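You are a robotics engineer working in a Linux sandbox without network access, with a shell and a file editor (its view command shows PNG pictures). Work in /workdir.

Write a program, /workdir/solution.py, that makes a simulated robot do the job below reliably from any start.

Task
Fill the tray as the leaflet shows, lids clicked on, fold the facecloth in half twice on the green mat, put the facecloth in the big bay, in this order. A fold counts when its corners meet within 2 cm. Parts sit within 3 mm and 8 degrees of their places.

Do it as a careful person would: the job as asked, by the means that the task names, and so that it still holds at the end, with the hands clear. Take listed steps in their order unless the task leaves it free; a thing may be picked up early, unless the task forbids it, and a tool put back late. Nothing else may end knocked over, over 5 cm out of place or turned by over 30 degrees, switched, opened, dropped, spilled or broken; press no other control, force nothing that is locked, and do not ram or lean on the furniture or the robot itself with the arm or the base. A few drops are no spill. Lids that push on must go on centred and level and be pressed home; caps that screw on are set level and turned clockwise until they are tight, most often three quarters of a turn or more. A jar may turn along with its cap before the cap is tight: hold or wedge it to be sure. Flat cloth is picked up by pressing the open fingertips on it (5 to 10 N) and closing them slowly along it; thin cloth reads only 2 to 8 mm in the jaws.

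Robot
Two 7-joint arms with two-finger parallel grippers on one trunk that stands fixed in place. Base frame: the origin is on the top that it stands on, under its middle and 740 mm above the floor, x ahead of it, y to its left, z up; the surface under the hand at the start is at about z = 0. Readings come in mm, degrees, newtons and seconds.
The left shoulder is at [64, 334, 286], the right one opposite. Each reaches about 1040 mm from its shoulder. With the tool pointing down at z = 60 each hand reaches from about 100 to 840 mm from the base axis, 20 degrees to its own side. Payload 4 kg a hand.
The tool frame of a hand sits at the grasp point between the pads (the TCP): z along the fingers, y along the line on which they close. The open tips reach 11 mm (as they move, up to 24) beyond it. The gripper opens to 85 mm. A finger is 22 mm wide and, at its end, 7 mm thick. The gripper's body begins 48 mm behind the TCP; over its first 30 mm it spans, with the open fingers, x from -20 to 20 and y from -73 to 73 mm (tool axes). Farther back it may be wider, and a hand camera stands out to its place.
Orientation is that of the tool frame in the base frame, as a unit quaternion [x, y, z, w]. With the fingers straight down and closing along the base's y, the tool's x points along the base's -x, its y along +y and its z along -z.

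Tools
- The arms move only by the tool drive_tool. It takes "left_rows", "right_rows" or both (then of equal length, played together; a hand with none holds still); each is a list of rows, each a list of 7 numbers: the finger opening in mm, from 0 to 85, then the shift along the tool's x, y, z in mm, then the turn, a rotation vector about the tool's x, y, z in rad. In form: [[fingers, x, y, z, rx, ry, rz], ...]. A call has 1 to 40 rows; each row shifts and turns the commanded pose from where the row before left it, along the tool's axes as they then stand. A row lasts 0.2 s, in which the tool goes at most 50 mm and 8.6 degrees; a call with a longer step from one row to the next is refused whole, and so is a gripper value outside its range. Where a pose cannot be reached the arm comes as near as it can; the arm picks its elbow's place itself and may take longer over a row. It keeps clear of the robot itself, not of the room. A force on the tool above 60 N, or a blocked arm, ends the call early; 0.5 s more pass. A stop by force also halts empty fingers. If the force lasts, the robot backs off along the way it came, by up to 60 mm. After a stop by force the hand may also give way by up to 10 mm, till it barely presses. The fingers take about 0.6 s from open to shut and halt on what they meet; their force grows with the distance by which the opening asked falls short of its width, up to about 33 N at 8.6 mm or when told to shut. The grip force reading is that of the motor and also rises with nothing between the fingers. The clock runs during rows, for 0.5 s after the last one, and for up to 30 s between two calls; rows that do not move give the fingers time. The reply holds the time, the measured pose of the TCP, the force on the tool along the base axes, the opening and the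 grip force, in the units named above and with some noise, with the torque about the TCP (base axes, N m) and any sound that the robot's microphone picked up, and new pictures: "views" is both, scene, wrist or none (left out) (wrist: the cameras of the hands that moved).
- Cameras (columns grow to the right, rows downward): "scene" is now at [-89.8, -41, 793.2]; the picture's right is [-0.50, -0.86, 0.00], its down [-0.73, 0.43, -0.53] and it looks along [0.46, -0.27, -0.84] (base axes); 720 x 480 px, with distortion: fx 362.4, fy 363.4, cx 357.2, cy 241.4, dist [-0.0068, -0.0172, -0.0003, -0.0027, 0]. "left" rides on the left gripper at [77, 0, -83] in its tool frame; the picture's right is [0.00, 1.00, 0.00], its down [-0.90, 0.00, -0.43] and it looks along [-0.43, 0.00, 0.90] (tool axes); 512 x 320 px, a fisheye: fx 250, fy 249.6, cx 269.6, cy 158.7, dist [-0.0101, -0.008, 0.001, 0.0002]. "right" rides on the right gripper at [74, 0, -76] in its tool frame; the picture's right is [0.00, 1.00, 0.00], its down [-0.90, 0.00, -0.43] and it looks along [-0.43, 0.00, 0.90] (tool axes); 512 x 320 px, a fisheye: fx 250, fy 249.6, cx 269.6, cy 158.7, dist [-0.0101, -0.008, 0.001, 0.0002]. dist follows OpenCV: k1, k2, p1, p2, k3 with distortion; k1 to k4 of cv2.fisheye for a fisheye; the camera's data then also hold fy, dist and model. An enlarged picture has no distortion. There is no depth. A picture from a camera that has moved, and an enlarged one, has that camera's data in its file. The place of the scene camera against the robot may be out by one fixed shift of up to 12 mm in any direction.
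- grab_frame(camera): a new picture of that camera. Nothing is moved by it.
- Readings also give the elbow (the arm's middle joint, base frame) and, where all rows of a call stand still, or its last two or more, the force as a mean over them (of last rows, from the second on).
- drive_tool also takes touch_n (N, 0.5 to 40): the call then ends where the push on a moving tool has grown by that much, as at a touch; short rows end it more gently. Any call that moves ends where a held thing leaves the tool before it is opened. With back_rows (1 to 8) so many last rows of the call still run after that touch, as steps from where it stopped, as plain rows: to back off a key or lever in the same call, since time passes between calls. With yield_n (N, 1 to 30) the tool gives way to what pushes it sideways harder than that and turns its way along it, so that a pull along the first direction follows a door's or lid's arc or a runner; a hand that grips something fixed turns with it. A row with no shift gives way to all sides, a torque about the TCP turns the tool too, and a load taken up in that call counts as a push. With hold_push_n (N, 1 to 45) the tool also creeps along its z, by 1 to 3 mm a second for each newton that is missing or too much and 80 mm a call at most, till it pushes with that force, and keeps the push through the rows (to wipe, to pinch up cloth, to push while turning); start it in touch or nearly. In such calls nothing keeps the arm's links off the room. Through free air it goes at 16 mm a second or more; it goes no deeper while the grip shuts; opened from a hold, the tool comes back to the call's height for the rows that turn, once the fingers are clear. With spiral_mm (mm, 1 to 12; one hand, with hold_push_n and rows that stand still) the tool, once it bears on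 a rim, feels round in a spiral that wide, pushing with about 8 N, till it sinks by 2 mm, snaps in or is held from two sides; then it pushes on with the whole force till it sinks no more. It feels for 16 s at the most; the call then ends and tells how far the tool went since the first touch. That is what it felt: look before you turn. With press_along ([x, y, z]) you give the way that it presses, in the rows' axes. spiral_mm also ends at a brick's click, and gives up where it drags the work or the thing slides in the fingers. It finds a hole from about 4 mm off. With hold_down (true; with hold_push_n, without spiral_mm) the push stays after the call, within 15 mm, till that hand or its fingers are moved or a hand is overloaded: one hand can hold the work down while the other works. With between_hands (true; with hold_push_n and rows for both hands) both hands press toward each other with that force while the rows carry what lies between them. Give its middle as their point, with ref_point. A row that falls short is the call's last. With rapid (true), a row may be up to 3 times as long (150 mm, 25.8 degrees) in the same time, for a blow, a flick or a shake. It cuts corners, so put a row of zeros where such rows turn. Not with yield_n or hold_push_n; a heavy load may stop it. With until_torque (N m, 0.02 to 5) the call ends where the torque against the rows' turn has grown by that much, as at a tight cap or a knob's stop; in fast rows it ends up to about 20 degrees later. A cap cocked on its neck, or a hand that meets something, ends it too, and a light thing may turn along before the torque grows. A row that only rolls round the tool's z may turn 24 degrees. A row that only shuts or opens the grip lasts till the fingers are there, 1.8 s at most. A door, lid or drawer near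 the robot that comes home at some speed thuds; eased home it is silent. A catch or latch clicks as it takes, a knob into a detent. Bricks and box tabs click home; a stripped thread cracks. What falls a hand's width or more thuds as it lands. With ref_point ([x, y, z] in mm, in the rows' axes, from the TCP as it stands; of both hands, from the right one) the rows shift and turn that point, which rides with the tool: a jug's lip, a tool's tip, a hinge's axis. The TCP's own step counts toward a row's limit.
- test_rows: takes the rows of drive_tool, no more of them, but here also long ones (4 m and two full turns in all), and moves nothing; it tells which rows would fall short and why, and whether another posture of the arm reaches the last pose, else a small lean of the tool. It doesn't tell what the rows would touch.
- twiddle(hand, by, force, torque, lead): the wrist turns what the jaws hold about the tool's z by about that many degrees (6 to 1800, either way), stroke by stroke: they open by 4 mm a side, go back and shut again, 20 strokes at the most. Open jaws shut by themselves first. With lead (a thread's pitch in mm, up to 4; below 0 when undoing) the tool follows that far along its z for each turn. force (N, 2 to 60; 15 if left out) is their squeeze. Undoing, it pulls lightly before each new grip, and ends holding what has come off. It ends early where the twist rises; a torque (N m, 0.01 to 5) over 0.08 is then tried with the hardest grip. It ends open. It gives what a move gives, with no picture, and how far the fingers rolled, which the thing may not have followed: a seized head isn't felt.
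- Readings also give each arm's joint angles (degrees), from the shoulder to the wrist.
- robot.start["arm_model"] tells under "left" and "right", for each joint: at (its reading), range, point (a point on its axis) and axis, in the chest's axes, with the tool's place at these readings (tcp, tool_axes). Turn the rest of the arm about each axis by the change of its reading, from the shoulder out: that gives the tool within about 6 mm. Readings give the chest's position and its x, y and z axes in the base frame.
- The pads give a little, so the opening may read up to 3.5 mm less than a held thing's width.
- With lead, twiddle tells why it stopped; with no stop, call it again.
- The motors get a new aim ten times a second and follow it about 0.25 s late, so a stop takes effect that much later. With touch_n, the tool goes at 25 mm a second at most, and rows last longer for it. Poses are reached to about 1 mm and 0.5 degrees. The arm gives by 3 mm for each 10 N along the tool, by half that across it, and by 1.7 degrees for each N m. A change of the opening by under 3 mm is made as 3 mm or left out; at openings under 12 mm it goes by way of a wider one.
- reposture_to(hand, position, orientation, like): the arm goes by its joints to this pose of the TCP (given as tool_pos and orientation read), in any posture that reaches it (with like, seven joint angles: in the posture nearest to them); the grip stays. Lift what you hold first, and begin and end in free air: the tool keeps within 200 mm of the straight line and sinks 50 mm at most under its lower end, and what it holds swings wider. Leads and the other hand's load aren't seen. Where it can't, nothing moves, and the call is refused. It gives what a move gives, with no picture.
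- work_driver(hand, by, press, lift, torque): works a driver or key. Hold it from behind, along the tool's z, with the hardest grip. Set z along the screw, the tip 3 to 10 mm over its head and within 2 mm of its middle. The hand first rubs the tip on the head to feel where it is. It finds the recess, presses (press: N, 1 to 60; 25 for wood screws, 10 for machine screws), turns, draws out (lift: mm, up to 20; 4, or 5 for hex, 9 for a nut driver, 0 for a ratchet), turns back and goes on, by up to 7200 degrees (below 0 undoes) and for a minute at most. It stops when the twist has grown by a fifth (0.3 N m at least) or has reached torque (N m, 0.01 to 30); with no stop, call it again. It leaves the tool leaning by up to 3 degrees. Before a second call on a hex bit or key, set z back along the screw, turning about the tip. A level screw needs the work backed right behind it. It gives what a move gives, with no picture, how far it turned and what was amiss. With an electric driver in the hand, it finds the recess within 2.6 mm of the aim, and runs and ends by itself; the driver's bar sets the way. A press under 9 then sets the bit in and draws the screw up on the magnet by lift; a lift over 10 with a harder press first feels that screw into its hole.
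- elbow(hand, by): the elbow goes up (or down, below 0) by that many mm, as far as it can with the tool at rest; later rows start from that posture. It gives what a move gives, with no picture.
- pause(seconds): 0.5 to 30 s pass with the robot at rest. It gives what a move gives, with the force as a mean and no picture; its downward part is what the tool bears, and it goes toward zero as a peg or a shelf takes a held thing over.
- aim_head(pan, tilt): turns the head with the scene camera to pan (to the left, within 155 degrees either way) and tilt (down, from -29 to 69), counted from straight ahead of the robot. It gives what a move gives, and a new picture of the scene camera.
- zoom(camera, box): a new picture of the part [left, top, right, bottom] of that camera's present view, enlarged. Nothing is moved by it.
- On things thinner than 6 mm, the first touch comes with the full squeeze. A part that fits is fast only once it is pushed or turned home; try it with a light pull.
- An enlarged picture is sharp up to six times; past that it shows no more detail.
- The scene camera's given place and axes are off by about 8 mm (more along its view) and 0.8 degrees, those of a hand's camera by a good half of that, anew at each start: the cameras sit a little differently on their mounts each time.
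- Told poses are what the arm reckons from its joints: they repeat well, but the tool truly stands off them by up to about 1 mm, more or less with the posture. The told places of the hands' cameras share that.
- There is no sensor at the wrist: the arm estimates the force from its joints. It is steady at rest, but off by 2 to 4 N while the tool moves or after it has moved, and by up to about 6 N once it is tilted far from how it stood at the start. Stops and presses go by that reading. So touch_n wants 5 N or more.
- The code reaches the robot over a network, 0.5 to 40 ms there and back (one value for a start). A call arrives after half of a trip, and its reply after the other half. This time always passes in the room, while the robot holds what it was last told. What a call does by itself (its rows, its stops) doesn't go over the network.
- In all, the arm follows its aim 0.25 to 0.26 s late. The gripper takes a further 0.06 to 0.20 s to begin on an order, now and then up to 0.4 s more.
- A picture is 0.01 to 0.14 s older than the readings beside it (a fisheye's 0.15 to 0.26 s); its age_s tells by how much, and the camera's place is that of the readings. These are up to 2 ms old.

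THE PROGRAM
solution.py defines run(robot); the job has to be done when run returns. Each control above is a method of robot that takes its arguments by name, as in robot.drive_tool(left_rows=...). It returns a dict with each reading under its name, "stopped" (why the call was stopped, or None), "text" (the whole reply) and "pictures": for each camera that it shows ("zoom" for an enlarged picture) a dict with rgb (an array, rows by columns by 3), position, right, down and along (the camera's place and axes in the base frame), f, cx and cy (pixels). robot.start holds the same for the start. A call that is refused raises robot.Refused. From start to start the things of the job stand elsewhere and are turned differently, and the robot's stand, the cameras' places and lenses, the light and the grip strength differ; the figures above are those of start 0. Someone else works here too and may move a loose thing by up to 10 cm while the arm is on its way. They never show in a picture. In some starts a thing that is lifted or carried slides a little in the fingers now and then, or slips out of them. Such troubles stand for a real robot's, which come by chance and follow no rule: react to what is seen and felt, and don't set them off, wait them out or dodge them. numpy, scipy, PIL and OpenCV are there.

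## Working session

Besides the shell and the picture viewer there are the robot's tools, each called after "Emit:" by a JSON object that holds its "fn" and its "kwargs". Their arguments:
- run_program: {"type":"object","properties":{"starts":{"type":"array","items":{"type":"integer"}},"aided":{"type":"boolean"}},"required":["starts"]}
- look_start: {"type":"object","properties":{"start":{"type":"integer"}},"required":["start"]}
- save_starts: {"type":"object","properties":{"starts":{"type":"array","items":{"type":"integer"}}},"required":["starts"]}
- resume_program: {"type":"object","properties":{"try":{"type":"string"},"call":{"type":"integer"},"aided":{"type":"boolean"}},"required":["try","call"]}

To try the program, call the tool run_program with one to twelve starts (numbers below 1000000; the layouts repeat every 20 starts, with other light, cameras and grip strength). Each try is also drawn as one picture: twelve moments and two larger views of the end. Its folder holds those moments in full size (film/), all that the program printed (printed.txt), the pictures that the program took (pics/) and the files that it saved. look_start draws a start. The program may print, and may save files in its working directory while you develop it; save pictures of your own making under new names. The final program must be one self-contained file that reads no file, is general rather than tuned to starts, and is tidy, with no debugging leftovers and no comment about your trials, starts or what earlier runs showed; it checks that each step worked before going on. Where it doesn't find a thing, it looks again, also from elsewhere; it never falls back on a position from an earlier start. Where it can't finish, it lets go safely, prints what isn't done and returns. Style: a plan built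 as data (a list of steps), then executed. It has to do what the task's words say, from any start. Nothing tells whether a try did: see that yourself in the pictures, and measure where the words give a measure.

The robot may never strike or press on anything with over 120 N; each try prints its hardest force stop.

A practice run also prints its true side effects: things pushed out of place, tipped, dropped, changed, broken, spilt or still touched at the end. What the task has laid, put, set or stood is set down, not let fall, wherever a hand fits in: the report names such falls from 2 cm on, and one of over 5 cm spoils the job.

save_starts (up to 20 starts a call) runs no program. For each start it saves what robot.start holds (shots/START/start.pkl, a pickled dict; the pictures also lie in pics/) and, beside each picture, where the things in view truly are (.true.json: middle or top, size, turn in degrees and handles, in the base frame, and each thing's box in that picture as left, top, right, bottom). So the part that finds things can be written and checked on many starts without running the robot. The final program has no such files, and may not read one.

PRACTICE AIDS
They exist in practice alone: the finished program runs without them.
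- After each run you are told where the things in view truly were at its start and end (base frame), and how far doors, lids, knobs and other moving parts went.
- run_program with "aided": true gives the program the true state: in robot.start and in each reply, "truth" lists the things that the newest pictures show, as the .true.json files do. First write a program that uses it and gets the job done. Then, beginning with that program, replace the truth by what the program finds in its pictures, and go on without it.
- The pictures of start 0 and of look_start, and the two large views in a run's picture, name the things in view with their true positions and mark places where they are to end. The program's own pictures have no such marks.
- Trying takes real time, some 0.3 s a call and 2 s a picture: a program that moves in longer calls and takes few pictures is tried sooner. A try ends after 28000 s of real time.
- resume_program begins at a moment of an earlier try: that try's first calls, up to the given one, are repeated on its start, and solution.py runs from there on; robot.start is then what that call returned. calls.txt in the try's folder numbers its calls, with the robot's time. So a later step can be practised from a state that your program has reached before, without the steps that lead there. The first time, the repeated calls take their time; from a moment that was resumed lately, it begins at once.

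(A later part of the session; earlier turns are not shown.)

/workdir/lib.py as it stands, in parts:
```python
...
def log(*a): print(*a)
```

Emit:
{"fn": "run_program", "kwargs": {"starts": [144,145,146,147,148,149,150,151,152,153,154,155], "aided": true}}

```text
start 144: the program ran to its end; ended at 514 s after 208 calls; force stops 0; side effects: none; picture: runs/033_start144/film.png
truly, at the start (base frame, mm): soap case middle [652.0, -790.0, 10.0], turned -26.0 degrees; soap bar middle [477.0, -673.0, 12.0], turned -144.0 degrees; pocket comb middle [620.0, -631.0, 25.0], turned 41.0 degrees; toothbrush middle [552.0, -689.0, 68.0], turned -49.0 degrees; toothpaste tube middle [523.0, -575.0, 45.0], turned -4.0 degrees; balm stick middle [685.0, -554.0, 26.0], turned 51.0 degrees; soap case lid middle [619.0, -510.0, 11.0], turned 46.0 degrees; toothbrush cap middle [697.0, -640.0, 32.0], turned 169.0 degrees; balm cap middle [523.0, -820.0, 11.0], turned 55.0 degrees; facecloth middle [95.0, -212.0, 22.0], its own corners [[120.0, -147.0, 14.0], [130.0, -225.0, 3.0], [141.0, -170.0, 4.0], [-48.0, -223.0, 3.0]], 23% lying open; green mat top [173.0, -251.0, 0.0], turned -45.0 degrees; big bay top [444.0, -440.0, 8.0], turned -45.0 degrees; tray middle [400.0, -484.0, 17.0], turned -45.0 degrees; wash set leaflet middle [671.0, -256.0, 133.0], turned -50.0 degrees; brush holder middle [599.0, -648.0, 15.0], turned -49.0 degrees
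truly, at the end (base frame, mm): soap case middle [652.0, -790.0, 10.0], turned -26.0 degrees; soap bar middle [477.0, -673.0, 12.0], turned -144.0 degrees; pocket comb middle [620.0, -631.0, 25.0], turned 41.0 degrees; toothbrush middle [552.0, -689.0, 68.0], turned -49.0 degrees; toothpaste tube middle [523.0, -575.0, 45.0], turned -4.0 degrees; balm stick middle [685.0, -554.0, 26.0], turned 51.0 degrees; soap case lid middle [619.0, -510.0, 11.0], turned 46.0 degrees; toothbrush cap middle [697.0, -640.0, 32.0], turned 169.0 degrees; balm cap middle [523.0, -820.0, 11.0], turned 55.0 degrees; facecloth middle [447.0, -430.0, 20.0], its own corners [[451.0, -332.0, 11.0], [450.0, -329.0, 17.0], [446.0, -326.0, 22.0], [453.0, -339.0, 28.0]], 26% lying open; green mat top [173.0, -251.0, 0.0], turned -45.0 degrees; big bay top [444.0, -440.0, 8.0], turned -45.0 degrees; wash set leaflet middle [671.0, -256.0, 133.0], turned -50.0 degrees; tray middle [400.0, -484.0, 17.0], turned -45.0 degrees

start 145: the program ran to its end; ended at 520 s after 207 calls; force stops 0; side effects: none; picture: runs/033_start145/film.png
truly, at the start (base frame, mm): soap case middle [457.0, -745.0, 10.0], turned 107.0 degrees; soap bar middle [794.0, -536.0, 12.0], turned 44.0 degrees; pocket comb middle [652.0, -585.0, 25.0], turned 45.0 degrees; toothbrush middle [589.0, -648.0, 68.0], turned -45.0 degrees; toothpaste tube middle [717.0, -668.0, 45.0], turned 119.0 degrees; balm stick middle [497.0, -842.0, 26.0], turned -81.0 degrees; soap case lid middle [571.0, -538.0, 11.0], turned 32.0 degrees; toothbrush cap middle [556.0, -789.0, 32.0], turned -141.0 degrees; balm cap middle [488.0, -675.0, 11.0], turned -118.0 degrees; facecloth middle [156.0, -165.0,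 21.0], its own corners [[152.0, -96.0, 18.0], [195.0, -163.0, 2.0], [220.0, -100.0, 3.0], [25.0, -233.0, 4.0]], 24% lying open; green mat top [173.0, -251.0, 0.0], turned -45.0 degrees; big bay top [444.0, -440.0, 8.0], turned -45.0 degrees; tray middle [400.0, -484.0, 17.0], turned -45.0 degrees; wash set leaflet middle [592.0, -166.0, 133.0], turned -61.0 degrees; brush holder middle [633.0, -605.0, 15.0], turned -45.0 degrees
truly, at the end (base frame, mm): soap case middle [457.0, -745.0, 10.0], turned 107.0 degrees; soap bar middle [794.0, -536.0, 12.0], turned 44.0 degrees; pocket comb middle [652.0, -585.0, 25.0], turned 45.0 degrees; toothbrush middle [589.0, -648.0, 68.0], turned -45.0 degrees; toothpaste tube middle [717.0, -668.0, 45.0], turned 119.0 degrees; balm stick middle [497.0, -842.0, 26.0], turned -81.0 degrees; soap case lid middle [571.0, -538.0, 11.0], turned 32.0 degrees; toothbrush cap middle [556.0, -789.0, 32.0], turned -141.0 degrees; balm cap middle [488.0, -675.0, 11.0], turned -118.0 degrees; facecloth middle [435.0, -430.0, 20.0], its own corners [[455.0, -329.0, 20.0], [440.0, -336.0, 11.0], [477.0, -349.0, 27.0], [467.0, -331.0, 30.0]], 27% lying open; green mat top [173.0, -251.0, 0.0], turned -45.0 degrees; big bay top [444.0, -440.0, 8.0], turned -45.0 degrees; wash set leaflet middle [592.0, -166.0, 133.0], turned -61.0 degrees; tray middle [400.0, -484.0, 17.0], turned -45.0 degrees

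start 146: the program ran to its end; ended at 430 s after 175 calls; force stops 0; side effects: none; picture: runs/033_start146/film.png
truly, at the start (base frame, mm): soap case middle [432.0, -705.0, 10.0], turned 43.0 degrees; soap bar middle [514.0, -621.0, 12.0], turned 45.0 degrees; pocket comb middle [684.0, -565.0, 25.0], turned 35.0 degrees; toothbrush middle [612.0, -617.0, 68.0], turned -55.0 degrees; toothpaste tube middle [746.0, -622.0, 45.0], turned -48.0 degrees; balm stick middle [464.0, -788.0, 26.0], turned 148.0 degrees; soap case lid middle [577.0, -521.0, 11.0], turned 41.0 degrees; toothbrush cap middle [633.0, -446.0, 32.0], turned 127.0 degrees; balm cap middle [669.0, -691.0, 11.0], turned -32.0 degrees; facecloth middle [105.0, -163.0, 22.0], its own corners [[136.0, -96.0, 27.0], [138.0, -186.0, 2.0], [181.0, -133.0, 3.0], [-34.0, -153.0, 3.0]], 24% lying open; green mat top [173.0, -251.0, 0.0], turned -45.0 degrees; big bay top [444.0, -440.0, 8.0], turned -45.0 degrees; tray middle [400.0, -484.0, 17.0], turned -45.0 degrees; brush holder middle [662.0, -581.0, 15.0], turned -55.0 degrees; wash set leaflet middle [667.0, -278.0, 133.0], turned -50.0 degrees
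truly, at the end (base frame, mm): soap case middle [432.0, -705.0, 10.0], turned 43.0 degrees; soap bar middle [514.0, -621.0, 12.0], turned 45.0 degrees; pocket comb middle [684.0, -565.0, 25.0], turned 35.0 degrees; toothbrush middle [612.0, -617.0, 68.0], turned -55.0 degrees; toothpaste tube middle [746.0, -622.0, 45.0], turned -48.0 degrees; balm stick middle [464.0, -788.0, 26.0], turned 148.0 degrees; soap case lid middle [577.0, -521.0, 11.0], turned 41.0 degrees; toothbrush cap middle [633.0, -446.0, 32.0], turned 127.0 degrees; balm cap middle [669.0, -691.0, 11.0], turned -32.0 degrees; facecloth middle [446.0, -438.0, 20.0], its own corners [[444.0, -343.0, 11.0], [451.0, -337.0, 16.0], [457.0, -332.0, 21.0], [469.0, -349.0, 28.0]], 27% lying open; green mat top [173.0, -251.0, 0.0], turned -45.0 degrees; big bay top [444.0, -440.0, 8.0], turned -45.0 degrees; wash set leaflet middle [667.0, -278.0, 133.0], turned -50.0 degrees; tray middle [400.0, -484.0, 17.0], turned -45.0 degrees

start 147: the program ran to its end; ended at 556 s after 200 calls; force stops 0; side effects: face towel is still touched; picture: runs/033_start147/film.png
truly, at the start (base frame, mm): soap case middle [455.0, -725.0, 10.0], turned 30.0 degrees; soap bar middle [526.0, -578.0, 12.0], turned -110.0 degrees; pocket comb middle [629.0, -592.0, 25.0], turned 47.0 degrees; toothbrush middle [569.0, -658.0, 68.0], turned -43.0 degrees; toothpaste tube middle [596.0, -836.0, 45.0], turned -50.0 degrees; balm stick middle [611.0, -784.0, 26.0], turned 1.0 degrees; soap case lid middle [656.0, -452.0, 11.0], turned 40.0 degrees; toothbrush cap middle [513.0, -822.0, 32.0], turned 110.0 degrees; balm cap middle [710.0, -637.0, 11.0], turned 44.0 degrees; facecloth middle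 [148.0, -167.0, 21.0], its own corners [[135.0, -90.0, 11.0], [186.0, -160.0, 2.0], [202.0, -99.0, 3.0], [20.0, -246.0, 5.0]], 23% lying open; green mat top [173.0, -251.0, 0.0], turned -45.0 degrees; big bay top [444.0, -440.0, 8.0], turned -45.0 degrees; tray middle [400.0, -484.0, 17.0], turned -45.0 degrees; wash set leaflet middle [664.0, -208.0, 133.0], turned -44.0 degrees
truly, at the end (base frame, mm): soap case middle [455.0, -725.0, 10.0], turned 30.0 degrees; soap bar middle [526.0, -578.0, 12.0], turned -110.0 degrees; pocket comb middle [629.0, -592.0, 25.0], turned 47.0 degrees; toothbrush middle [569.0, -658.0, 68.0], turned -43.0 degrees; toothpaste tube middle [596.0, -836.0, 45.0], turned -50.0 degrees; balm stick middle [611.0, -784.0, 26.0], turned 1.0 degrees; soap case lid middle [656.0, -452.0, 11.0], turned 40.0 degrees; toothbrush cap middle [513.0, -822.0, 32.0], turned 110.0 degrees; balm cap middle [710.0, -637.0, 11.0], turned 44.0 degrees; facecloth middle [276.0, -254.0, 16.0], its own corners [[311.0, -395.0, 76.0], [317.0, -164.0, 19.0], [237.0, -60.0, 7.0], [222.0, -318.0, 3.0]], 39% lying open; green mat top [173.0, -251.0, 0.0], turned -45.0 degrees; big bay top [444.0, -440.0, 8.0], turned -45.0 degrees; tray middle [400.0, -484.0, 17.0], turned -45.0 degrees; brush holder middle [611.0, -612.0, 15.0], turned -43.0 degrees; wash set leaflet middle [664.0, -208.0, 133.0], turned -44.0 degrees

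start 148: the program ran to its end; ended at 430 s after 174 calls; force stops 0; side effects: none; picture: runs/033_start148/film.png
truly, at the start (base frame, mm): soap case middle [448.0, -706.0, 10.0], turned 75.0 degrees; soap bar middle [770.0, -653.0, 12.0], turned -124.0 degrees; pocket comb middle [628.0, -621.0, 25.0], turned 48.0 degrees; toothbrush middle [568.0, -687.0, 68.0], turned -42.0 degrees; toothpaste tube middle [617.0, -539.0, 45.0], turned 39.0 degrees; balm stick middle [586.0, -488.0, 26.0], turned -46.0 degrees; soap case lid middle [522.0, -589.0, 11.0], turned 42.0 degrees; toothbrush cap middle [484.0, -800.0, 32.0], turned 72.0 degrees; balm cap middle [634.0, -763.0, 11.0], turned -47.0 degrees; facecloth middle [120.0, -155.0, 22.0], its own corners [[130.0, -78.0, 17.0], [157.0, -161.0, 2.0], [191.0, -126.0, 20.0], [-16.0, -191.0, 5.0]], 22% lying open; green mat top [173.0, -251.0, 0.0], turned -45.0 degrees; big bay top [444.0, -440.0, 8.0], turned -45.0 degrees; tray middle [400.0, -484.0, 17.0], turned -45.0 degrees; brush holder middle [610.0, -641.0, 15.0], turned -42.0 degrees; wash set leaflet middle [672.0, -297.0, 133.0], turned -50.0 degrees
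truly, at the end (base frame, mm): soap case middle [448.0, -706.0, 10.0], turned 75.0 degrees; soap bar middle [770.0, -653.0, 12.0], turned -124.0 degrees; pocket comb middle [628.0, -621.0, 25.0], turned 48.0 degrees; toothbrush middle [568.0, -687.0, 68.0], turned -42.0 degrees; toothpaste tube middle [617.0, -539.0, 45.0], turned 39.0 degrees; balm stick middle [586.0, -488.0, 26.0], turned -46.0 degrees; soap case lid middle [522.0, -589.0, 11.0], turned 42.0 degrees; toothbrush cap middle [484.0, -800.0, 32.0], turned 72.0 degrees; balm cap middle [634.0, -763.0, 11.0], turned -47.0 degrees; facecloth middle [445.0, -436.0, 21.0], its own corners [[443.0, -338.0, 11.0], [446.0, -334.0, 17.0], [448.0, -332.0, 23.0], [462.0, -346.0, 29.0]], 26% lying open; green mat top [173.0, -251.0, 0.0], turned -45.0 degrees; big bay top [444.0, -440.0, 8.0], turned -45.0 degrees; wash set leaflet middle [672.0, -297.0, 133.0], turned -50.0 degrees; tray middle [400.0, -484.0, 17.0], turned -45.0 degrees

start 149: the program ran to its end; ended at 425 s after 174 calls; force stops 0; side effects: none; picture: runs/033_start149/film.png
truly, at the start (base frame, mm): soap case middle [441.0, -678.0, 10.0], turned 62.0 degrees; soap bar middle [690.0, -456.0, 12.0], turned -48.0 degrees; pocket comb middle [652.0, -585.0, 25.0], turned 45.0 degrees; toothbrush middle [589.0, -648.0, 68.0], turned -45.0 degrees; toothpaste tube middle [540.0, -842.0, 45.0], turned 11.0 degrees; balm stick middle [297.0, -676.0, 26.0], turned -77.0 degrees; soap case lid middle [728.0, -666.0, 11.0], turned 73.0 degrees; toothbrush cap middle [556.0, -549.0, 32.0], turned -74.0 degrees; balm cap middle [528.0, -581.0, 11.0], turned 147.0 degrees; facecloth middle [137.0, -183.0, 23.0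], its own corners [[159.0, -119.0, 21.0], [173.0, -197.0, 3.0], [193.0, -131.0, 3.0], [11.0, -203.0, 4.0]], 22% lying open; green mat top [173.0, -251.0, 0.0], turned -45.0 degrees; big bay top [444.0, -440.0, 8.0], turned -45.0 degrees; wash set leaflet middle [521.0, -166.0, 133.0], turned -53.0 degrees; tray middle [400.0, -484.0, 17.0], turned -45.0 degrees
truly, at the end (base frame, mm): soap case middle [441.0, -678.0, 10.0], turned 62.0 degrees; soap bar middle [690.0, -456.0, 12.0], turned -48.0 degrees; pocket comb middle [652.0, -585.0, 25.0], turned 45.0 degrees; toothbrush middle [589.0, -648.0, 68.0], turned -45.0 degrees; toothpaste tube middle [540.0, -842.0, 45.0], turned 11.0 degrees; balm stick middle [297.0, -676.0, 26.0], turned -77.0 degrees; soap case lid middle [728.0, -666.0, 11.0], turned 73.0 degrees; toothbrush cap middle [556.0, -549.0, 32.0], turned -74.0 degrees; balm cap middle [528.0, -581.0, 11.0], turned 147.0 degrees; facecloth middle [444.0, -435.0, 21.0], its own corners [[443.0, -338.0, 12.0], [450.0, -336.0, 15.0], [444.0, -327.0, 24.0], [461.0, -349.0, 30.0]], 27% lying open; green mat top [173.0, -251.0, 0.0], turned -45.0 degrees; big bay top [444.0, -440.0, 8.0], turned -45.0 degrees; wash set leaflet middle [521.0, -166.0, 133.0], turned -53.0 degrees; tray middle [400.0, -484.0, 17.0], turned -45.0 degrees

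start 150: the program ran to its end; ended at 556 s after 225 calls; force stops 0; side effects: none; picture: runs/033_start150/film.png
truly, at the start (base frame, mm): soap case middle [775.0, -621.0, 10.0], turned 1.0 degrees; soap bar middle [468.0, -675.0, 12.0], turned 56.0 degrees; pocket comb middle [638.0, -608.0, 25.0], turned 42.0 degrees; toothbrush middle [571.0, -667.0, 68.0], turned -48.0 degrees; toothpaste tube middle [505.0, -766.0, 45.0], turned -54.0 degrees; balm stick middle [547.0, -715.0, 26.0], turned 109.0 degrees; soap case lid middle [574.0, -526.0, 11.0], turned 41.0 degrees; toothbrush cap middle [585.0, -807.0, 32.0], turned 49.0 degrees; balm cap middle [445.0, -739.0, 11.0], turned 137.0 degrees; facecloth middle [166.0, -189.0, 22.0], its own corners [[158.0, -119.0, 18.0], [203.0, -189.0, 2.0], [217.0, -137.0, 4.0], [36.0, -252.0, 5.0]], 23% lying open; green mat top [173.0, -251.0, 0.0], turned -45.0 degrees; big bay top [444.0, -440.0, 8.0], turned -45.0 degrees; tray middle [400.0, -484.0, 17.0], turned -45.0 degrees; wash set leaflet middle [629.0, -214.0, 133.0], turned -26.0 degrees; brush holder middle [618.0, -626.0, 15.0], turned -48.0 degrees
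truly, at the end (base frame, mm): soap case middle [775.0, -621.0, 10.0], turned 1.0 degrees; soap bar middle [468.0, -675.0, 12.0], turned 56.0 degrees; pocket comb middle [638.0, -608.0, 25.0], turned 42.0 degrees; toothbrush middle [571.0, -667.0, 68.0], turned -48.0 degrees; toothpaste tube middle [505.0, -766.0, 45.0], turned -54.0 degrees; balm stick middle [547.0, -715.0, 26.0], turned 109.0 degrees; soap case lid middle [574.0, -526.0, 11.0], turned 41.0 degrees; toothbrush cap middle [585.0, -807.0, 32.0], turned 49.0 degrees; balm cap middle [445.0, -739.0, 11.0], turned 137.0 degrees; facecloth middle [441.0, -441.0, 22.0], its own corners [[478.0, -342.0, 11.0], [417.0, -350.0, 12.0], [372.0, -404.0, 22.0], [399.0, -370.0, 24.0]], 29% lying open; green mat top [173.0, -251.0, 0.0], turned -45.0 degrees; big bay top [444.0, -440.0, 8.0], turned -45.0 degrees; wash set leaflet middle [645.0, -198.0, 133.0], turned -31.0 degrees; tray middle [400.0, -484.0, 17.0], turned -45.0 degrees

start 151: the program ran to its end; ended at 431 s after 175 calls; force stops 0; side effects: none; picture: runs/033_start151/film.png
truly, at the start (base frame, mm): soap case middle [518.0, -607.0, 10.0], turned -163.0 degrees; soap bar middle [666.0, -720.0, 12.0], turned -54.0 degrees; pocket comb middle [629.0, -612.0, 25.0], turned 46.0 degrees; toothbrush middle [567.0, -675.0, 68.0], turned -44.0 degrees; toothpaste tube middle [471.0, -791.0, 45.0], turned -8.0 degrees; balm stick middle [498.0, -713.0, 26.0], turned -139.0 degrees; soap case lid middle [609.0, -508.0, 11.0], turned -146.0 degrees; toothbrush cap middle [741.0, -641.0, 32.0], turned -166.0 degrees; balm cap middle [453.0, -672.0, 11.0], turned -173.0 degrees; facecloth middle [113.0, -166.0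, 22.0], its own corners [[132.0, -98.0, 21.0], [151.0, -174.0, 2.0], [193.0, -145.0, 10.0], [-26.0, -192.0, 3.0]], 23% lying open; green mat top [173.0, -251.0, 0.0], turned -45.0 degrees; big bay top [444.0, -440.0, 8.0], turned -45.0 degrees; wash set leaflet middle [605.0, -188.0, 133.0], turned -62.0 degrees; tray middle [400.0, -484.0, 17.0], turned -45.0 degrees; brush holder middle [610.0, -631.0, 15.0], turned -44.0 degrees
truly, at the end (base frame, mm): soap case middle [518.0, -607.0, 10.0], turned -163.0 degrees; soap bar middle [666.0, -720.0, 12.0], turned -54.0 degrees; pocket comb middle [629.0, -612.0, 25.0], turned 46.0 degrees; toothbrush middle [567.0, -675.0, 68.0], turned -44.0 degrees; toothpaste tube middle [471.0, -791.0, 45.0], turned -8.0 degrees; balm stick middle [498.0, -713.0, 26.0], turned -139.0 degrees; soap case lid middle [609.0, -508.0, 11.0], turned -146.0 degrees; toothbrush cap middle [741.0, -641.0, 32.0], turned -166.0 degrees; balm cap middle [453.0, -672.0, 11.0], turned -173.0 degrees; facecloth middle [443.0, -433.0, 21.0], its own corners [[449.0, -339.0, 11.0], [451.0, -333.0, 17.0], [443.0, -327.0, 22.0], [451.0, -339.0, 29.0]], 26% lying open; green mat top [173.0, -251.0, 0.0], turned -45.0 degrees; big bay top [444.0, -440.0, 8.0], turned -45.0 degrees; wash set leaflet middle [605.0, -188.0, 133.0], turned -62.0 degrees; tray middle [400.0, -484.0, 17.0], turned -45.0 degrees

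start 152: the program ran to its end; ended at 431 s after 177 calls; force stops 0; side effects: none; picture: runs/033_start152/film.png
truly, at the start (base frame, mm): soap case middle [645.0, -754.0, 10.0], turned 18.0 degrees; soap bar middle [489.0, -608.0, 12.0], turned -124.0 degrees; pocket comb middle [649.0, -570.0, 25.0], turned 45.0 degrees; toothbrush middle [586.0, -633.0, 68.0], turned -45.0 degrees; toothpaste tube middle [542.0, -825.0, 45.0], turned -63.0 degrees; balm stick middle [430.0, -668.0, 26.0], turned -74.0 degrees; soap case lid middle [704.0, -644.0, 11.0], turned -33.0 degrees; toothbrush cap middle [650.0, -449.0, 32.0], turned 142.0 degrees; balm cap middle [593.0, -521.0, 11.0], turned -121.0 degrees; facecloth middle [187.0, -161.0, 23.0], its own corners [[164.0, -38.0, 9.0], [219.0, -179.0, 3.0], [249.0, -121.0, 3.0], [62.0, -149.0, 4.0]], 24% lying open; green mat top [173.0, -251.0, 0.0], turned -45.0 degrees; big bay top [444.0, -440.0, 8.0], turned -45.0 degrees; tray middle [400.0, -484.0, 17.0], turned -45.0 degrees; brush holder middle [630.0, -589.0, 15.0], turned -45.0 degrees; wash set leaflet middle [676.0, -239.0, 133.0], turned -46.0 degrees
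truly, at the end (base frame, mm): soap case middle [645.0, -754.0, 10.0], turned 18.0 degrees; soap bar middle [489.0, -608.0, 12.0], turned -124.0 degrees; pocket comb middle [649.0, -570.0, 25.0], turned 45.0 degrees; toothbrush middle [586.0, -633.0, 68.0], turned -45.0 degrees; toothpaste tube middle [542.0, -825.0, 45.0], turned -63.0 degrees; balm stick middle [430.0, -668.0, 26.0], turned -74.0 degrees; soap case lid middle [704.0, -644.0, 11.0], turned -33.0 degrees; toothbrush cap middle [650.0, -449.0, 32.0], turned 142.0 degrees; balm cap middle [593.0, -521.0, 11.0], turned -121.0 degrees; facecloth middle [441.0, -436.0, 21.0], its own corners [[433.0, -336.0, 12.0], [439.0, -334.0, 16.0], [440.0, -336.0, 25.0], [452.0, -346.0, 30.0]], 26% lying open; green mat top [173.0, -251.0, 0.0], turned -45.0 degrees; big bay top [444.0, -440.0, 8.0], turned -45.0 degrees; tray middle [400.0, -484.0, 17.0], turned -45.0 degrees; wash set leaflet middle [676.0, -239.0, 133.0], turned -46.0 degrees

start 153: the program ran to its end; ended at 435 s after 175 calls; force stops 0; side effects: none; picture: runs/033_start153/film.png
truly, at the start (base frame, mm): soap case middle [467.0, -686.0, 10.0], turned 18.0 degrees; soap bar middle [573.0, -604.0, 12.0], turned -143.0 degrees; pocket comb middle [667.0, -604.0, 25.0], turned 46.0 degrees; toothbrush middle [605.0, -668.0, 68.0], turned -44.0 degrees; toothpaste tube middle [609.0, -745.0, 45.0], turned -151.0 degrees; balm stick middle [497.0, -582.0, 26.0], turned 7.0 degrees; soap case lid middle [627.0, -514.0, 11.0], turned -105.0 degrees; toothbrush cap middle [541.0, -861.0, 32.0], turned 18.0 degrees; balm cap middle [520.0, -761.0, 11.0], turned -77.0 degrees; facecloth middle [117.0, -166.0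, 23.0], its own corners [[134.0, -100.0, 19.0], [152.0, -177.0, 2.0], [210.0, -166.0, 14.0], [-24.0, -177.0, 5.0]], 23% lying open; green mat top [173.0, -251.0, 0.0], turned -45.0 degrees; big bay top [444.0, -440.0, 8.0], turned -45.0 degrees; wash set leaflet middle [625.0, -194.0, 133.0], turned -37.0 degrees; tray middle [400.0, -484.0, 17.0], turned -45.0 degrees; brush holder middle [648.0, -624.0, 15.0], turned -44.0 degrees
truly, at the end (base frame, mm): soap case middle [467.0, -686.0, 10.0], turned 18.0 degrees; soap bar middle [573.0, -604.0, 12.0], turned -143.0 degrees; pocket comb middle [667.0, -604.0, 25.0], turned 46.0 degrees; toothbrush middle [605.0, -668.0, 68.0], turned -44.0 degrees; toothpaste tube middle [609.0, -745.0, 45.0], turned -151.0 degrees; balm stick middle [497.0, -582.0, 26.0], turned 7.0 degrees; soap case lid middle [627.0, -514.0, 11.0], turned -105.0 degrees; toothbrush cap middle [541.0, -861.0, 32.0], turned 18.0 degrees; balm cap middle [520.0, -761.0, 11.0], turned -77.0 degrees; facecloth middle [442.0, -434.0, 20.0], its own corners [[439.0, -337.0, 11.0], [443.0, -331.0, 16.0], [447.0, -328.0, 22.0], [454.0, -345.0, 29.0]], 27% lying open; green mat top [173.0, -251.0, 0.0], turned -45.0 degrees; big bay top [444.0, -440.0, 8.0], turned -45.0 degrees; wash set leaflet middle [625.0, -194.0, 133.0], turned -37.0 degrees; tray middle [400.0, -484.0, 17.0], turned -45.0 degrees

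start 154: the program ran to its end; ended at 432 s after 176 calls; force stops 0; side effects: none; picture: runs/033_start154/film.png
truly, at the start (base frame, mm): soap case middle [697.0, -695.0, 10.0], turned -177.0 degrees; soap bar middle [435.0, -701.0, 12.0], turned -16.0 degrees; pocket comb middle [712.0, -540.0, 25.0], turned 42.0 degrees; toothbrush middle [647.0, -600.0, 68.0], turned -48.0 degrees; toothpaste tube middle [620.0, -800.0, 45.0], turned -151.0 degrees; balm stick middle [540.0, -769.0, 26.0], turned 32.0 degrees; soap case lid middle [617.0, -509.0, 11.0], turned 23.0 degrees; toothbrush cap middle [348.0, -729.0, 32.0], turned 111.0 degrees; balm cap middle [468.0, -632.0, 11.0], turned 138.0 degrees; facecloth middle [131.0, -173.0, 23.0], its own corners [[149.0, -75.0, 3.0], [163.0, -192.0, 2.0], [192.0, -128.0, 3.0], [-3.0, -191.0, 3.0]], 24% lying open; green mat top [173.0, -251.0, 0.0], turned -45.0 degrees; big bay top [444.0, -440.0, 8.0], turned -45.0 degrees; tray middle [400.0, -484.0, 17.0], turned -45.0 degrees; wash set leaflet middle [586.0, -222.0, 133.0], turned -42.0 degrees; brush holder middle [692.0, -558.0, 15.0], turned -48.0 degrees
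truly, at the end (base frame, mm): soap case middle [697.0, -695.0, 10.0], turned -177.0 degrees; soap bar middle [435.0, -701.0, 12.0], turned -16.0 degrees; pocket comb middle [712.0, -540.0, 25.0], turned 42.0 degrees; toothbrush middle [647.0, -600.0, 68.0], turned -48.0 degrees; toothpaste tube middle [620.0, -800.0, 45.0], turned -151.0 degrees; balm stick middle [540.0, -769.0, 26.0], turned 32.0 degrees; soap case lid middle [617.0, -509.0, 11.0], turned 23.0 degrees; balm cap middle [468.0, -632.0, 11.0], turned 138.0 degrees; facecloth middle [442.0, -433.0, 20.0], its own corners [[438.0, -336.0, 11.0], [445.0, -330.0, 17.0], [448.0, -327.0, 23.0], [457.0, -345.0, 28.0]], 27% lying open; green mat top [173.0, -251.0, 0.0], turned -45.0 degrees; big bay top [444.0, -440.0, 8.0], turned -45.0 degrees; wash set leaflet middle [586.0, -222.0, 133.0], turned -42.0 degrees; tray middle [400.0, -484.0, 17.0], turned -45.0 degrees

start 155: the program ran to its end; ended at 427 s after 175 calls; force stops 0; side effects: none; picture: runs/033_start155/film.png
truly, at the start (base frame, mm): soap case middle [481.0, -649.0, 10.0], turned 41.0 degrees; soap bar middle [520.0, -774.0, 12.0], turned -137.0 degrees; pocket comb middle [676.0, -572.0, 25.0], turned 36.0 degrees; toothbrush middle [604.0, -625.0, 68.0], turned -54.0 degrees; toothpaste tube middle [742.0, -637.0, 45.0], turned 90.0 degrees; balm stick middle [496.0, -853.0, 26.0], turned 14.0 degrees; soap case lid middle [558.0, -549.0, 11.0], turned 49.0 degrees; toothbrush cap middle [617.0, -718.0, 32.0], turned -36.0 degrees; balm cap middle [346.0, -711.0, 11.0], turned -114.0 degrees; facecloth middle [183.0, -225.0, 20.0], its own corners [[195.0, -157.0, 19.0], [221.0, -231.0, 2.0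], [237.0, -175.0, 3.0], [44.0, -266.0, 4.0]], 24% lying open; green mat top [173.0, -251.0, 0.0], turned -45.0 degrees; big bay top [444.0, -440.0, 8.0], turned -45.0 degrees; wash set leaflet middle [607.0, -143.0, 133.0], turned -52.0 degrees; tray middle [400.0, -484.0, 17.0], turned -45.0 degrees
truly, at the end (base frame, mm): soap case middle [481.0, -649.0, 10.0], turned 41.0 degrees; soap bar middle [520.0, -774.0, 12.0], turned -137.0 degrees; pocket comb middle [676.0, -572.0, 25.0], turned 36.0 degrees; toothbrush middle [604.0, -625.0, 68.0], turned -54.0 degrees; toothpaste tube middle [742.0, -637.0, 45.0], turned 90.0 degrees; balm stick middle [496.0, -853.0, 26.0], turned 14.0 degrees; soap case lid middle [558.0, -549.0, 11.0], turned 49.0 degrees; toothbrush cap middle [617.0, -718.0, 32.0], turned -36.0 degrees; balm cap middle [346.0, -711.0, 11.0], turned -114.0 degrees; facecloth middle [442.0, -439.0, 21.0], its own corners [[434.0, -343.0, 12.0], [442.0, -341.0, 15.0], [430.0, -331.0, 23.0], [451.0, -349.0, 30.0]], 27% lying open; green mat top [173.0, -251.0, 0.0], turned -45.0 degrees; big bay top [444.0, -440.0, 8.0], turned -45.0 degrees; wash set leaflet middle [607.0, -143.0, 133.0], turned -52.0 degrees; tray middle [400.0, -484.0, 17.0], turned -45.0 degrees
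```

```bash
cd /workdir && python3 fd.py 033 && python3 fa.py 033 | awk '!s[$2]++' | cut -c1-140; cat > st.py <<'EOF'
import sys,re,glob
for f in sorted(sum((glob.glob(f'runs/{r}*/log.txt') for r in sys.argv[1:]),[])):
    print('==',f.split('/')[1])
    for l in open(f):
        l=re.sub(r"np.float64|array|[(),']|\.(?=[\], ])","",l.rstrip()); l=re.sub(r'-0\b(?!\.)','0',l)
        if l.startswith('STROKE'): print('\n ',l[7:],end='')
        elif l.startswith('  STATE'): print(' =>',l[8:].split(' true')[0],end='')
    print()
EOF
python3 st.py 033_start144 033_start146 033_start148 033_start151
```

```text
033 144 | p  14  -2 t  0.7 f 2.3 ln  4 z 4.4 cz  9 drag  0 off   1 | p -14  -0 t  2.2 f 2.9 ln 12 z 4.8 cz  1 drag  1 off  12
033 144 | p  14  -2 t  0.7 f 2.3 ln  4 z 4.4 cz  9 drag  8 off   1 | p -14  -0 t  2.2 f 2.9 ln 12 z 4.8 cz  1 drag  3 off  10
033 144 | p  14  -2 t  0.7 f 2.3 ln  4 z 4.4 cz  9 drag -13 off   1 | p -14  -0 t  2.2 f 2.9 ln 12 z 4.8 cz  1 drag -20 off  11
033 144 | p  14  -2 t  0.7 f 2.3 ln  4 z 4.4 cz  9 drag -14 off   2 | p -14  -0 t  2.2 f 2.9 ln 12 z 4.8 cz  1 drag -8 off  11
033 145 | p  12  -1 t  1.4 f 3.1 ln  2 z 6.5 cz  6 drag 33 off  14 | p  -5   0 t  1.3 f 1.2 ln 12 z 4.4 cz  2 drag -5 off   6
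033 145 | p  12  -1 t  1.4 f 3.1 ln  2 z 6.5 cz  6 drag 26 off  14 | p  -5   0 t  1.3 f 1.2 ln 12 z 4.4 cz  2 drag  5 off   7
033 145 | p  12  -1 t  1.4 f 3.1 ln  2 z 6.5 cz  6 drag  7 off  14 | p  -5   0 t  1.3 f 1.2 ln 12 z 4.4 cz  2 drag -17 off   5
033 145 | p  12  -1 t  1.4 f 3.1 ln  2 z 6.5 cz  6 drag -7 off  13 | p  -5   0 t  1.3 f 1.2 ln 12 z 4.4 cz  2 drag  1 off   6
033 146 | p  12  -1 t  0.5 f 2.9 ln  2 z 3.4 cz  9 drag  0 off   9 | p -18   1 t  3.2 f 2.7 ln 12 z 5.2 cz  1 drag  8 off  10
033 146 | p  12  -1 t  0.5 f 2.9 ln  2 z 3.4 cz  9 drag -0 off   8 | p -18   1 t  3.2 f 2.7 ln 12 z 5.2 cz  1 drag 17 off   9
033 146 | p  12  -1 t  0.5 f 2.9 ln  2 z 3.4 cz  9 drag -23 off   9 | p -18   1 t  3.2 f 2.7 ln 12 z 5.2 cz  1 drag -5 off  10
033 146 | p  12  -1 t  0.5 f 2.9 ln  2 z 3.4 cz  9 drag -32 off   9 | p -18   1 t  3.2 f 2.7 ln 12 z 5.2 cz  1 drag 10 off   9
033 148 | p   9  -2 t  0.2 f 2.0 ln  2 z 3.2 cz  6 drag  0 off   7 | p -14   1 t  3.2 f 4.0 ln 12 z 4.8 cz  1 drag  6 off   8
033 148 | p   9  -2 t  0.2 f 2.0 ln  2 z 3.2 cz  6 drag  2 off   7 | p -14   1 t  3.2 f 4.0 ln 12 z 4.8 cz  1 drag 14 off   9
033 148 | p   9  -2 t  0.2 f 2.0 ln  2 z 3.2 cz  6 drag -19 off   7 | p -14   1 t  3.2 f 4.0 ln 12 z 4.8 cz  1 drag -7 off   8
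033 148 | p   9  -2 t  0.2 f 2.0 ln  2 z 3.2 cz  6 drag -23 off   6 | p -14   1 t  3.2 f 4.0 ln 12 z 4.8 cz  1 drag  9 off   9
033 149 | p  13  -1 t  1.3 f 0.6 ln  4 z 4.4 cz  2 drag -2 off   6 | p -20   2 t  3.2 f 4.0 ln 12 z 5.0 cz  1 drag 10 off  11
033 149 | p  13  -1 t  1.3 f 0.6 ln  4 z 4.4 cz  2 drag -1 off   5 | p -20   2 t  3.2 f 4.0 ln 12 z 5.0 cz  1 drag 14 off  10
033 149 | p  13  -1 t  1.3 f 0.6 ln  4 z 4.4 cz  2 drag -22 off   5 | p -20   2 t  3.2 f 4.0 ln 12 z 5.0 cz  1 drag -8 off  11
033 149 | p  13  -1 t  1.3 f 0.6 ln  4 z 4.4 cz  2 drag -28 off   5 | p -20   2 t  3.2 f 4.0 ln 12 z 5.0 cz  1 drag  6 off  10
033 150 | p  11   2 t  4.1 f 6.4 ln 24 z 7.1 cz  5 drag  2 off -57 | p   8 -14 t  4.8 f 3.9 ln  4 z 6.7 cz  5 drag  5 off -57
033 150 | p  11   2 t  4.1 f 6.4 ln 24 z 7.1 cz  5 drag 61 off -65 | p   8 -14 t  4.8 f 3.9 ln  4 z 6.7 cz  5 drag 68 off -55
033 150 | p  11   2 t  4.1 f 6.4 ln 24 z 7.1 cz  5 drag 42 off -69 | p   8 -14 t  4.8 f 3.9 ln  4 z 6.7 cz  5 drag 48 off -57
033 150 | p  11   2 t  4.1 f 6.4 ln 24 z 7.1 cz  5 drag 104 off -66 | p   8 -14 t  4.8 f 3.9 ln  4 z 6.7 cz  5 drag 106 off -53
033 151 | p  14  -2 t  0.4 f 3.0 ln  8 z 4.1 cz 10 drag  4 off   6 | p -13   2 t  3.2 f 3.9 ln 12 z 4.8 cz  1 drag  5 off   8
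033 151 | p  14  -2 t  0.4 f 3.0 ln  8 z 4.1 cz 10 drag  5 off   7 | p -13   2 t  3.2 f 3.9 ln 12 z 4.8 cz  1 drag 12 off   9
033 151 | p  14  -2 t  0.4 f 3.0 ln  8 z 4.1 cz 10 drag -15 off   7 | p -13   2 t  3.2 f 3.9 ln 12 z 4.8 cz  1 drag -10 off   8
033 151 | p  14  -2 t  0.4 f 3.0 ln  8 z 4.1 cz 10 drag -20 off   6 | p -13   2 t  3.2 f 3.9 ln 12 z 4.8 cz  1 drag  6 off   8
033 152 | p  14  -2 t  1.3 f 4.5 ln  4 z 3.9 cz  5 drag  7 off   5 | p -10   1 t  2.5 f 4.0 ln 12 z 5.0 cz  1 drag  2 off   7
033 152 | p  14  -2 t  1.3 f 4.5 ln  4 z 3.9 cz  5 drag 12 off   5 | p -10   1 t  2.5 f 4.0 ln 12 z 5.0 cz  1 drag 11 off   7
033 152 | p  14  -2 t  1.3 f 4.5 ln  4 z 3.9 cz  5 drag -10 off   5 | p -10   1 t  2.5 f 4.0 ln 12 z 5.0 cz  1 drag -12 off   7
033 152 | p  14  -2 t  1.3 f 4.5 ln  4 z 3.9 cz  5 drag -14 off   4 | p -10   1 t  2.5 f 4.0 ln 12 z 5.0 cz  1 drag  3 off   7
033 153 | p  12  -1 t  0.2 f 4.9 ln  2 z 2.7 cz  3 drag  0 off   8 | p -14   3 t  3.3 f 2.4 ln 12 z 4.8 cz  1 drag  4 off  13
033 153 | p  12  -1 t  0.2 f 4.9 ln  2 z 2.7 cz  3 drag  2 off   8 | p -14   3 t  3.3 f 2.4 ln 12 z 4.8 cz  1 drag  5 off  13
033 153 | p  12  -1 t  0.2 f 4.9 ln  2 z 2.7 cz  3 drag -18 off   7 | p -14   3 t  3.3 f 2.4 ln 12 z 4.8 cz  1 drag -16 off  11
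033 153 | p  12  -1 t  0.2 f 4.9 ln  2 z 2.7 cz  3 drag -25 off   7 | p -14   3 t  3.3 f 2.4 ln 12 z 4.8 cz  1 drag -4 off  12
033 154 | p  13  -1 t  0.6 f 3.7 ln  4 z 3.3 cz  6 drag  2 off  10 | p -14   1 t  3.6 f 6.1 ln 12 z 4.8 cz  1 drag  4 off  10
033 154 | p  13  -1 t  0.6 f 3.7 ln  4 z 3.3 cz  6 drag  2 off  10 | p -14   1 t  3.6 f 6.1 ln 12 z 4.8 cz  1 drag  8 off   8
033 154 | p  13  -1 t  0.6 f 3.7 ln  4 z 3.3 cz  6 drag -19 off  10 | p -14   1 t  3.6 f 6.1 ln 12 z 4.8 cz  1 drag -12 off   8
033 154 | p  13  -1 t  0.6 f 3.7 ln  4 z 3.3 cz  6 drag -29 off   9 | p -14   1 t  3.6 f 6.1 ln 12 z 4.8 cz  1 drag  2 off   9
033 155 | p  11   0 t  0.2 f 2.6 ln  2 z 2.9 cz  2 drag  2 off   7 | p -14   5 t  3.4 f 2.7 ln 12 z 4.6 cz  1 drag  6 off  12
033 155 | p  11   0 t  0.2 f 2.6 ln  2 z 2.9 cz  2 drag  5 off   6 | p -14   5 t  3.4 f 2.7 ln 12 z 4.6 cz  1 drag 10 off  12
033 155 | p  11   0 t  0.2 f 2.6 ln  2 z 2.9 cz  2 drag -20 off   6 | p -14   5 t  3.4 f 2.7 ln 12 z 4.6 cz  1 drag -3 off   5
033 155 | p  11   0 t  0.2 f 2.6 ln  2 z 2.9 cz  2 drag -26 off   6 | p -14   5 t  3.4 f 2.7 ln 12 z 4.6 cz  1 drag 18 off   5
033 144 grip 15 17 w 4.4 4.4 hemy 164 yaw   0 held   -7  -40 |  -3  -50 z 24 11  end   -4    1 |  -6   12 z 12 10 meas 8.13 n142
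033 145 grip 11  5 w 5.2 4.1 hemy 160 yaw   5 held   -4  -57 |  -1  -38 z 18 18  end   -0   14 |  -7    6 z 19 17 meas 28.62 n141
033 146 grip 14 20 w 6.8 4.1 hemy 152 yaw   1 held    0  -39 |   3  -49 z 23 13  end    1    9 |   1   10 z 13 12 meas 9.87 n109
033 148 grip  8 20 w 6.1 4.5 hemy 162 yaw  -1 held   -2  -38 |   1  -54 z 22 13  end   -3    7 |  -1    8 z 11 13 meas 7.24 n108
033 149 grip 18 23 w 3.8 3.8 hemy 154 yaw  -1 held    4  -55 |   6  -49 z 10 14  end    3    6 |   2   11 z  9 11 meas 8.77 n109
033 150 grip  9 14 w 3.6 4.0 hemy 139 yaw  -2 held   -2  -39 | -27  -48 z 20 13  end   -4  -57 | -26  -57 z 14 13 meas 71.5 n158
033 151 grip 10 18 w 6.1 4.4 hemy 148 yaw   3 held    3  -43 |  -4  -54 z 24 11  end   -4    6 |  -6    8 z 11 11 meas 6.4 n109
033 152 grip 11 14 w 6.9 4.5 hemy 156 yaw   2 held   -4  -42 |  -8  -52 z 20 11  end   -6    5 | -10    7 z  9 16 meas 6.25 n111
033 153 grip 13 20 w 4.3 4.0 hemy 154 yaw   1 held   -2  -40 |   2  -53 z 18 13  end   -2    8 |  -2   13 z 11  8 meas 9.51 n109
033 154 grip  7 18 w 6.5 4.6 hemy 158 yaw  -1 held    3  -43 |   4  -49 z 22 11  end   -0   10 |  -0   10 z 11 12 meas 11.03 n109
033 155 grip 15 23 w 3.8 3.8 hemy 156 yaw   1 held    7  -52 |  -0  -53 z 12 14  end    1    7 |  -5   12 z 10  7 meas 6.16 n109
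== 033_start144
 => L [-4 1 6] R [-6 11 3]
  n146 z 6 [7.3 4.5 7.4 4.6] [[0 -5] [2 -8]] moved BL [-1 -4] TL [-1 -4] BR [1 -9] TR [2 -9] => L [-4 1 6] R [-4 11 4]
  n148 z 6 [7.4 4.2 7.3 6.7] [[0 12] [0 12]] moved BL [1 11] TL [1 11] BR [1 11] TR [0 10] => L [-4 1 6] R [-5 11 3]
  n156 z 6 [7.3 4.5 7.5 5.1] [[0 -22] [0 -22]] moved BL [-1 -21] TL [-1 -21] BR [0 -23] TR [1 -22] => L [-4 1 6] R [-4 11 4]
  n164 z 6 [7.7 1.8 7.6 4.8] [[-8 2] [-8 18]] moved BL [-8 3] TL [-8 3] BR [-10 18] TR [-11 18] => L [-4 1 6] R [-5 11 3]
  n166 z 6 [7.6 3.1 7.1 6.4] [[0 -5] [1 -8]] moved BL [0 -4] TL [-1 -4] BR [1 -6] TR [1 -6] => L [-5 2 7] R [-5 11 3] => TL [-5 2 5] TR [-17 4 10] BR [-4 -1 17]
  n189 z 20 [20.1 0.1] [[0 10]] moved BL [0 0] TL [0 0] BR [1 1] TR [0 0] => TL [-5 2 5] TR [-17 4 10] BR [-4 -1 17]
  n191 z 16 [16.3 1.9] [[-8 0]] moved BL [-8 0] TL [-8 -1] BR [-8 0] TR [-8 -1] => TL [-4 1 5] TR [-16 4 11] BR [-4 -1 17]
  n193 z 12 [13.3 4.1] [[0 -10]] moved BL [1 -10] TL [1 -11] BR [1 -11] TR [1 -11] => TL [-5 1 5] TR [-17 3 10] BR [-4 -1 17]
  n195 z 16 [16.8 1.3] [[8 0]] moved BL [7 -1] TL [7 0] BR [8 -1] TR [8 -1] => TL [-5 2 5] TR [-16 4 10] BR [-4 -1 17]
== 033_start146
 => L [1 9 7] R [1 9 7]
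  n113 z 9 [9.6 2.0 9.1 -0.1] [[-5 -13] [-5 -6]] moved BL [-6 -13] TL [-6 -13] BR [-5 -5] TR [-5 -5] => L [0 8 7] R [1 9 7]
  n115 z 9 [9.3 1.6 9.4 1.1] [[0 12] [0 12]] moved BL [-1 11] TL [0 11] BR [1 12] TR [1 12] => L [1 8 7] R [1 9 6]
  n123 z 9 [9.2 3.0 9.4 1.4] [[0 -22] [0 -22]] moved BL [0 -23] TL [-1 -22] BR [-1 -21] TR [-1 -21] => L [1 9 7] R [1 9 7]
  n131 z 9 [9.5 1.9 9.2 1.7] [[-8 2] [-8 18]] moved BL [-9 1] TL [-8 0] BR [-9 18] TR [-11 18] => L [1 8 7] R [-1 9 5]
  n133 z 9 [8.8 2.4 9.3 0.5] [[-5 -12] [-3 -6]] moved BL [-4 -13] TL [-5 -12] BR [-5 -6] TR [-5 -6] => L [1 9 7] R [-1 9 5] => TL [0 8 5] TR [-7 17 9] BR [13 16 18]
  n156 z 20 [20.8 1.4] [[0 10]] moved BL [1 1] TL [1 1] BR [1 2] TR [1 2] => TL [1 9 5] TR [-7 18 9] BR [13 17 18]
  n158 z 16 [16.4 2.1] [[-8 0]] moved BL [-7 3] TL [-7 3] BR [-6 3] TR [-6 2] => TL [1 9 5] TR [-6 18 10] BR [14 17 18]
  n160 z 12 [13.8 3.8] [[0 -10]] moved BL [-1 -9] TL [-1 -10] BR [-2 -9] TR [-1 -10] => TL [0 8 5] TR [-7 17 9] BR [13 17 18]
  n162 z 16 [16.0 3.0] [[8 0]] moved BL [6 0] TL [6 0] BR [5 -1] TR [5 -1] => TL [0 8 5] TR [-8 16 9] BR [12 16 18]
== 033_start148
 => L [-3 7 7] R [-1 8 7]
  n112 z 7.5 [8.1 1.4 8.5 3.1] [[-1 -11] [-3 -5]] moved BL [-2 -9] TL [-1 -10] BR [-3 -4] TR [-3 -4] => L [-2 6 7] R [-1 8 8]
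  n114 z 7.5 [8.6 1.6 8.4 2.0] [[0 12] [0 12]] moved BL [-1 12] TL [-1 12] BR [1 12] TR [0 13] => L [-2 6 7] R [-1 8 7]
  n122 z 7.5 [7.6 2.4 8.5 3.4] [[0 -22] [0 -22]] moved BL [0 -21] TL [-1 -21] BR [0 -21] TR [1 -22] => L [-4 6 8] R [-1 8 9]
  n130 z 7.5 [7.6 2.3 8.2 2.7] [[-8 2] [-8 18]] moved BL [-9 2] TL [-8 1] BR [-10 18] TR [-11 19] => L [-3 6 7] R [-1 8 6]
  n132 z 7.5 [8.1 2.1 8.2 2.9] [[-1 -10] [-3 -5]] moved BL [-2 -8] TL [-2 -8] BR [-3 -4] TR [-3 -4] => L [-3 6 8] R [-1 8 7] => TL [-3 6 5] TR [-10 11 12] BR [8 7 18]
  n155 z 20 [18.7 0.8] [[0 10]] moved BL [0 0] TL [0 0] BR [0 1] TR [0 0] => TL [-3 6 5] TR [-10 11 12] BR [8 8 18]
  n157 z 16 [15.7 0.3] [[-8 0]] moved BL [-8 0] TL [-8 0] BR [-8 1] TR [-8 0] => TL [-3 6 5] TR [-10 11 12] BR [9 9 18]
  n159 z 12 [13.0 4.6] [[0 -10]] moved BL [-1 -8] TL [-1 -8] BR [-2 -9] TR [-1 -10] => TL [-3 6 5] TR [-10 10 11] BR [8 8 17]
  n161 z 16 [15.7 0.3] [[8 0]] moved BL [6 -1] TL [6 -1] BR [7 0] TR [7 0] => TL [-3 6 5] TR [-9 11 11] BR [9 9 17]
== 033_start151
 => L [-4 6 7] R [-6 8 6]
  n113 z 7.5 [8.2 1.1 8.1 2.4] [[0 -10] [2 -5]] moved BL [-1 -9] TL [-1 -9] BR [2 -5] TR [2 -5] => L [-4 6 7] R [-6 8 6]
  n115 z 7.5 [7.8 2.3 8.2 3.0] [[0 12] [0 12]] moved BL [1 11] TL [1 11] BR [1 12] TR [0 13] => L [-3 7 7] R [-7 8 5]
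  n123 z 7.5 [8.5 1.9 8.2 3.4] [[0 -22] [0 -22]] moved BL [-1 -21] TL [-1 -21] BR [1 -22] TR [1 -23] => L [-3 7 7] R [-6 8 4]
  n131 z 7.5 [8.0 3.3 8.3 1.9] [[-8 2] [-8 18]] moved BL [-7 3] TL [-8 2] BR [-10 18] TR [-10 18] => L [-4 6 8] R [-6 8 3]
  n133 z 7.5 [8.2 3.2 8.4 3.1] [[0 -10] [2 -5]] moved BL [0 -8] TL [0 -8] BR [-1 -4] TR [0 -4] => L [-4 6 8] R [-6 7 3] => TL [-4 6 7] TR [30 18 40] BR [64 11 35]
  n156 z 16 [18.9 4.9] [[8 0]] moved BL [5 1] TL [5 1] BR [0 -3] TR [1 -4] => TL [-4 6 7] TR [26 13 42] BR [59 8 40]
  n158 z 12 [16.2 8.3] [[0 -10]] moved BL [1 -1] TL [2 -1] BR [7 -3] TR [-22 -11] => TL [-4 6 8] TR [3 4 36] BR [64 6 34]
  n160 z 16 [17.5 4.1] [[-8 0]] moved BL [-3 1] TL [-4 1] BR [-1 3] TR [-20 -1] => TL [-4 6 7] TR [-14 1 17] BR [66 8 34]
  n162 z 20 [19.9 2.0] [[0 10]] moved BL [-6 8] TL [-6 8] BR [2 13] TR [-8 8] => TL [-4 6 6] TR [-16 1 10] BR [74 14 29]
```

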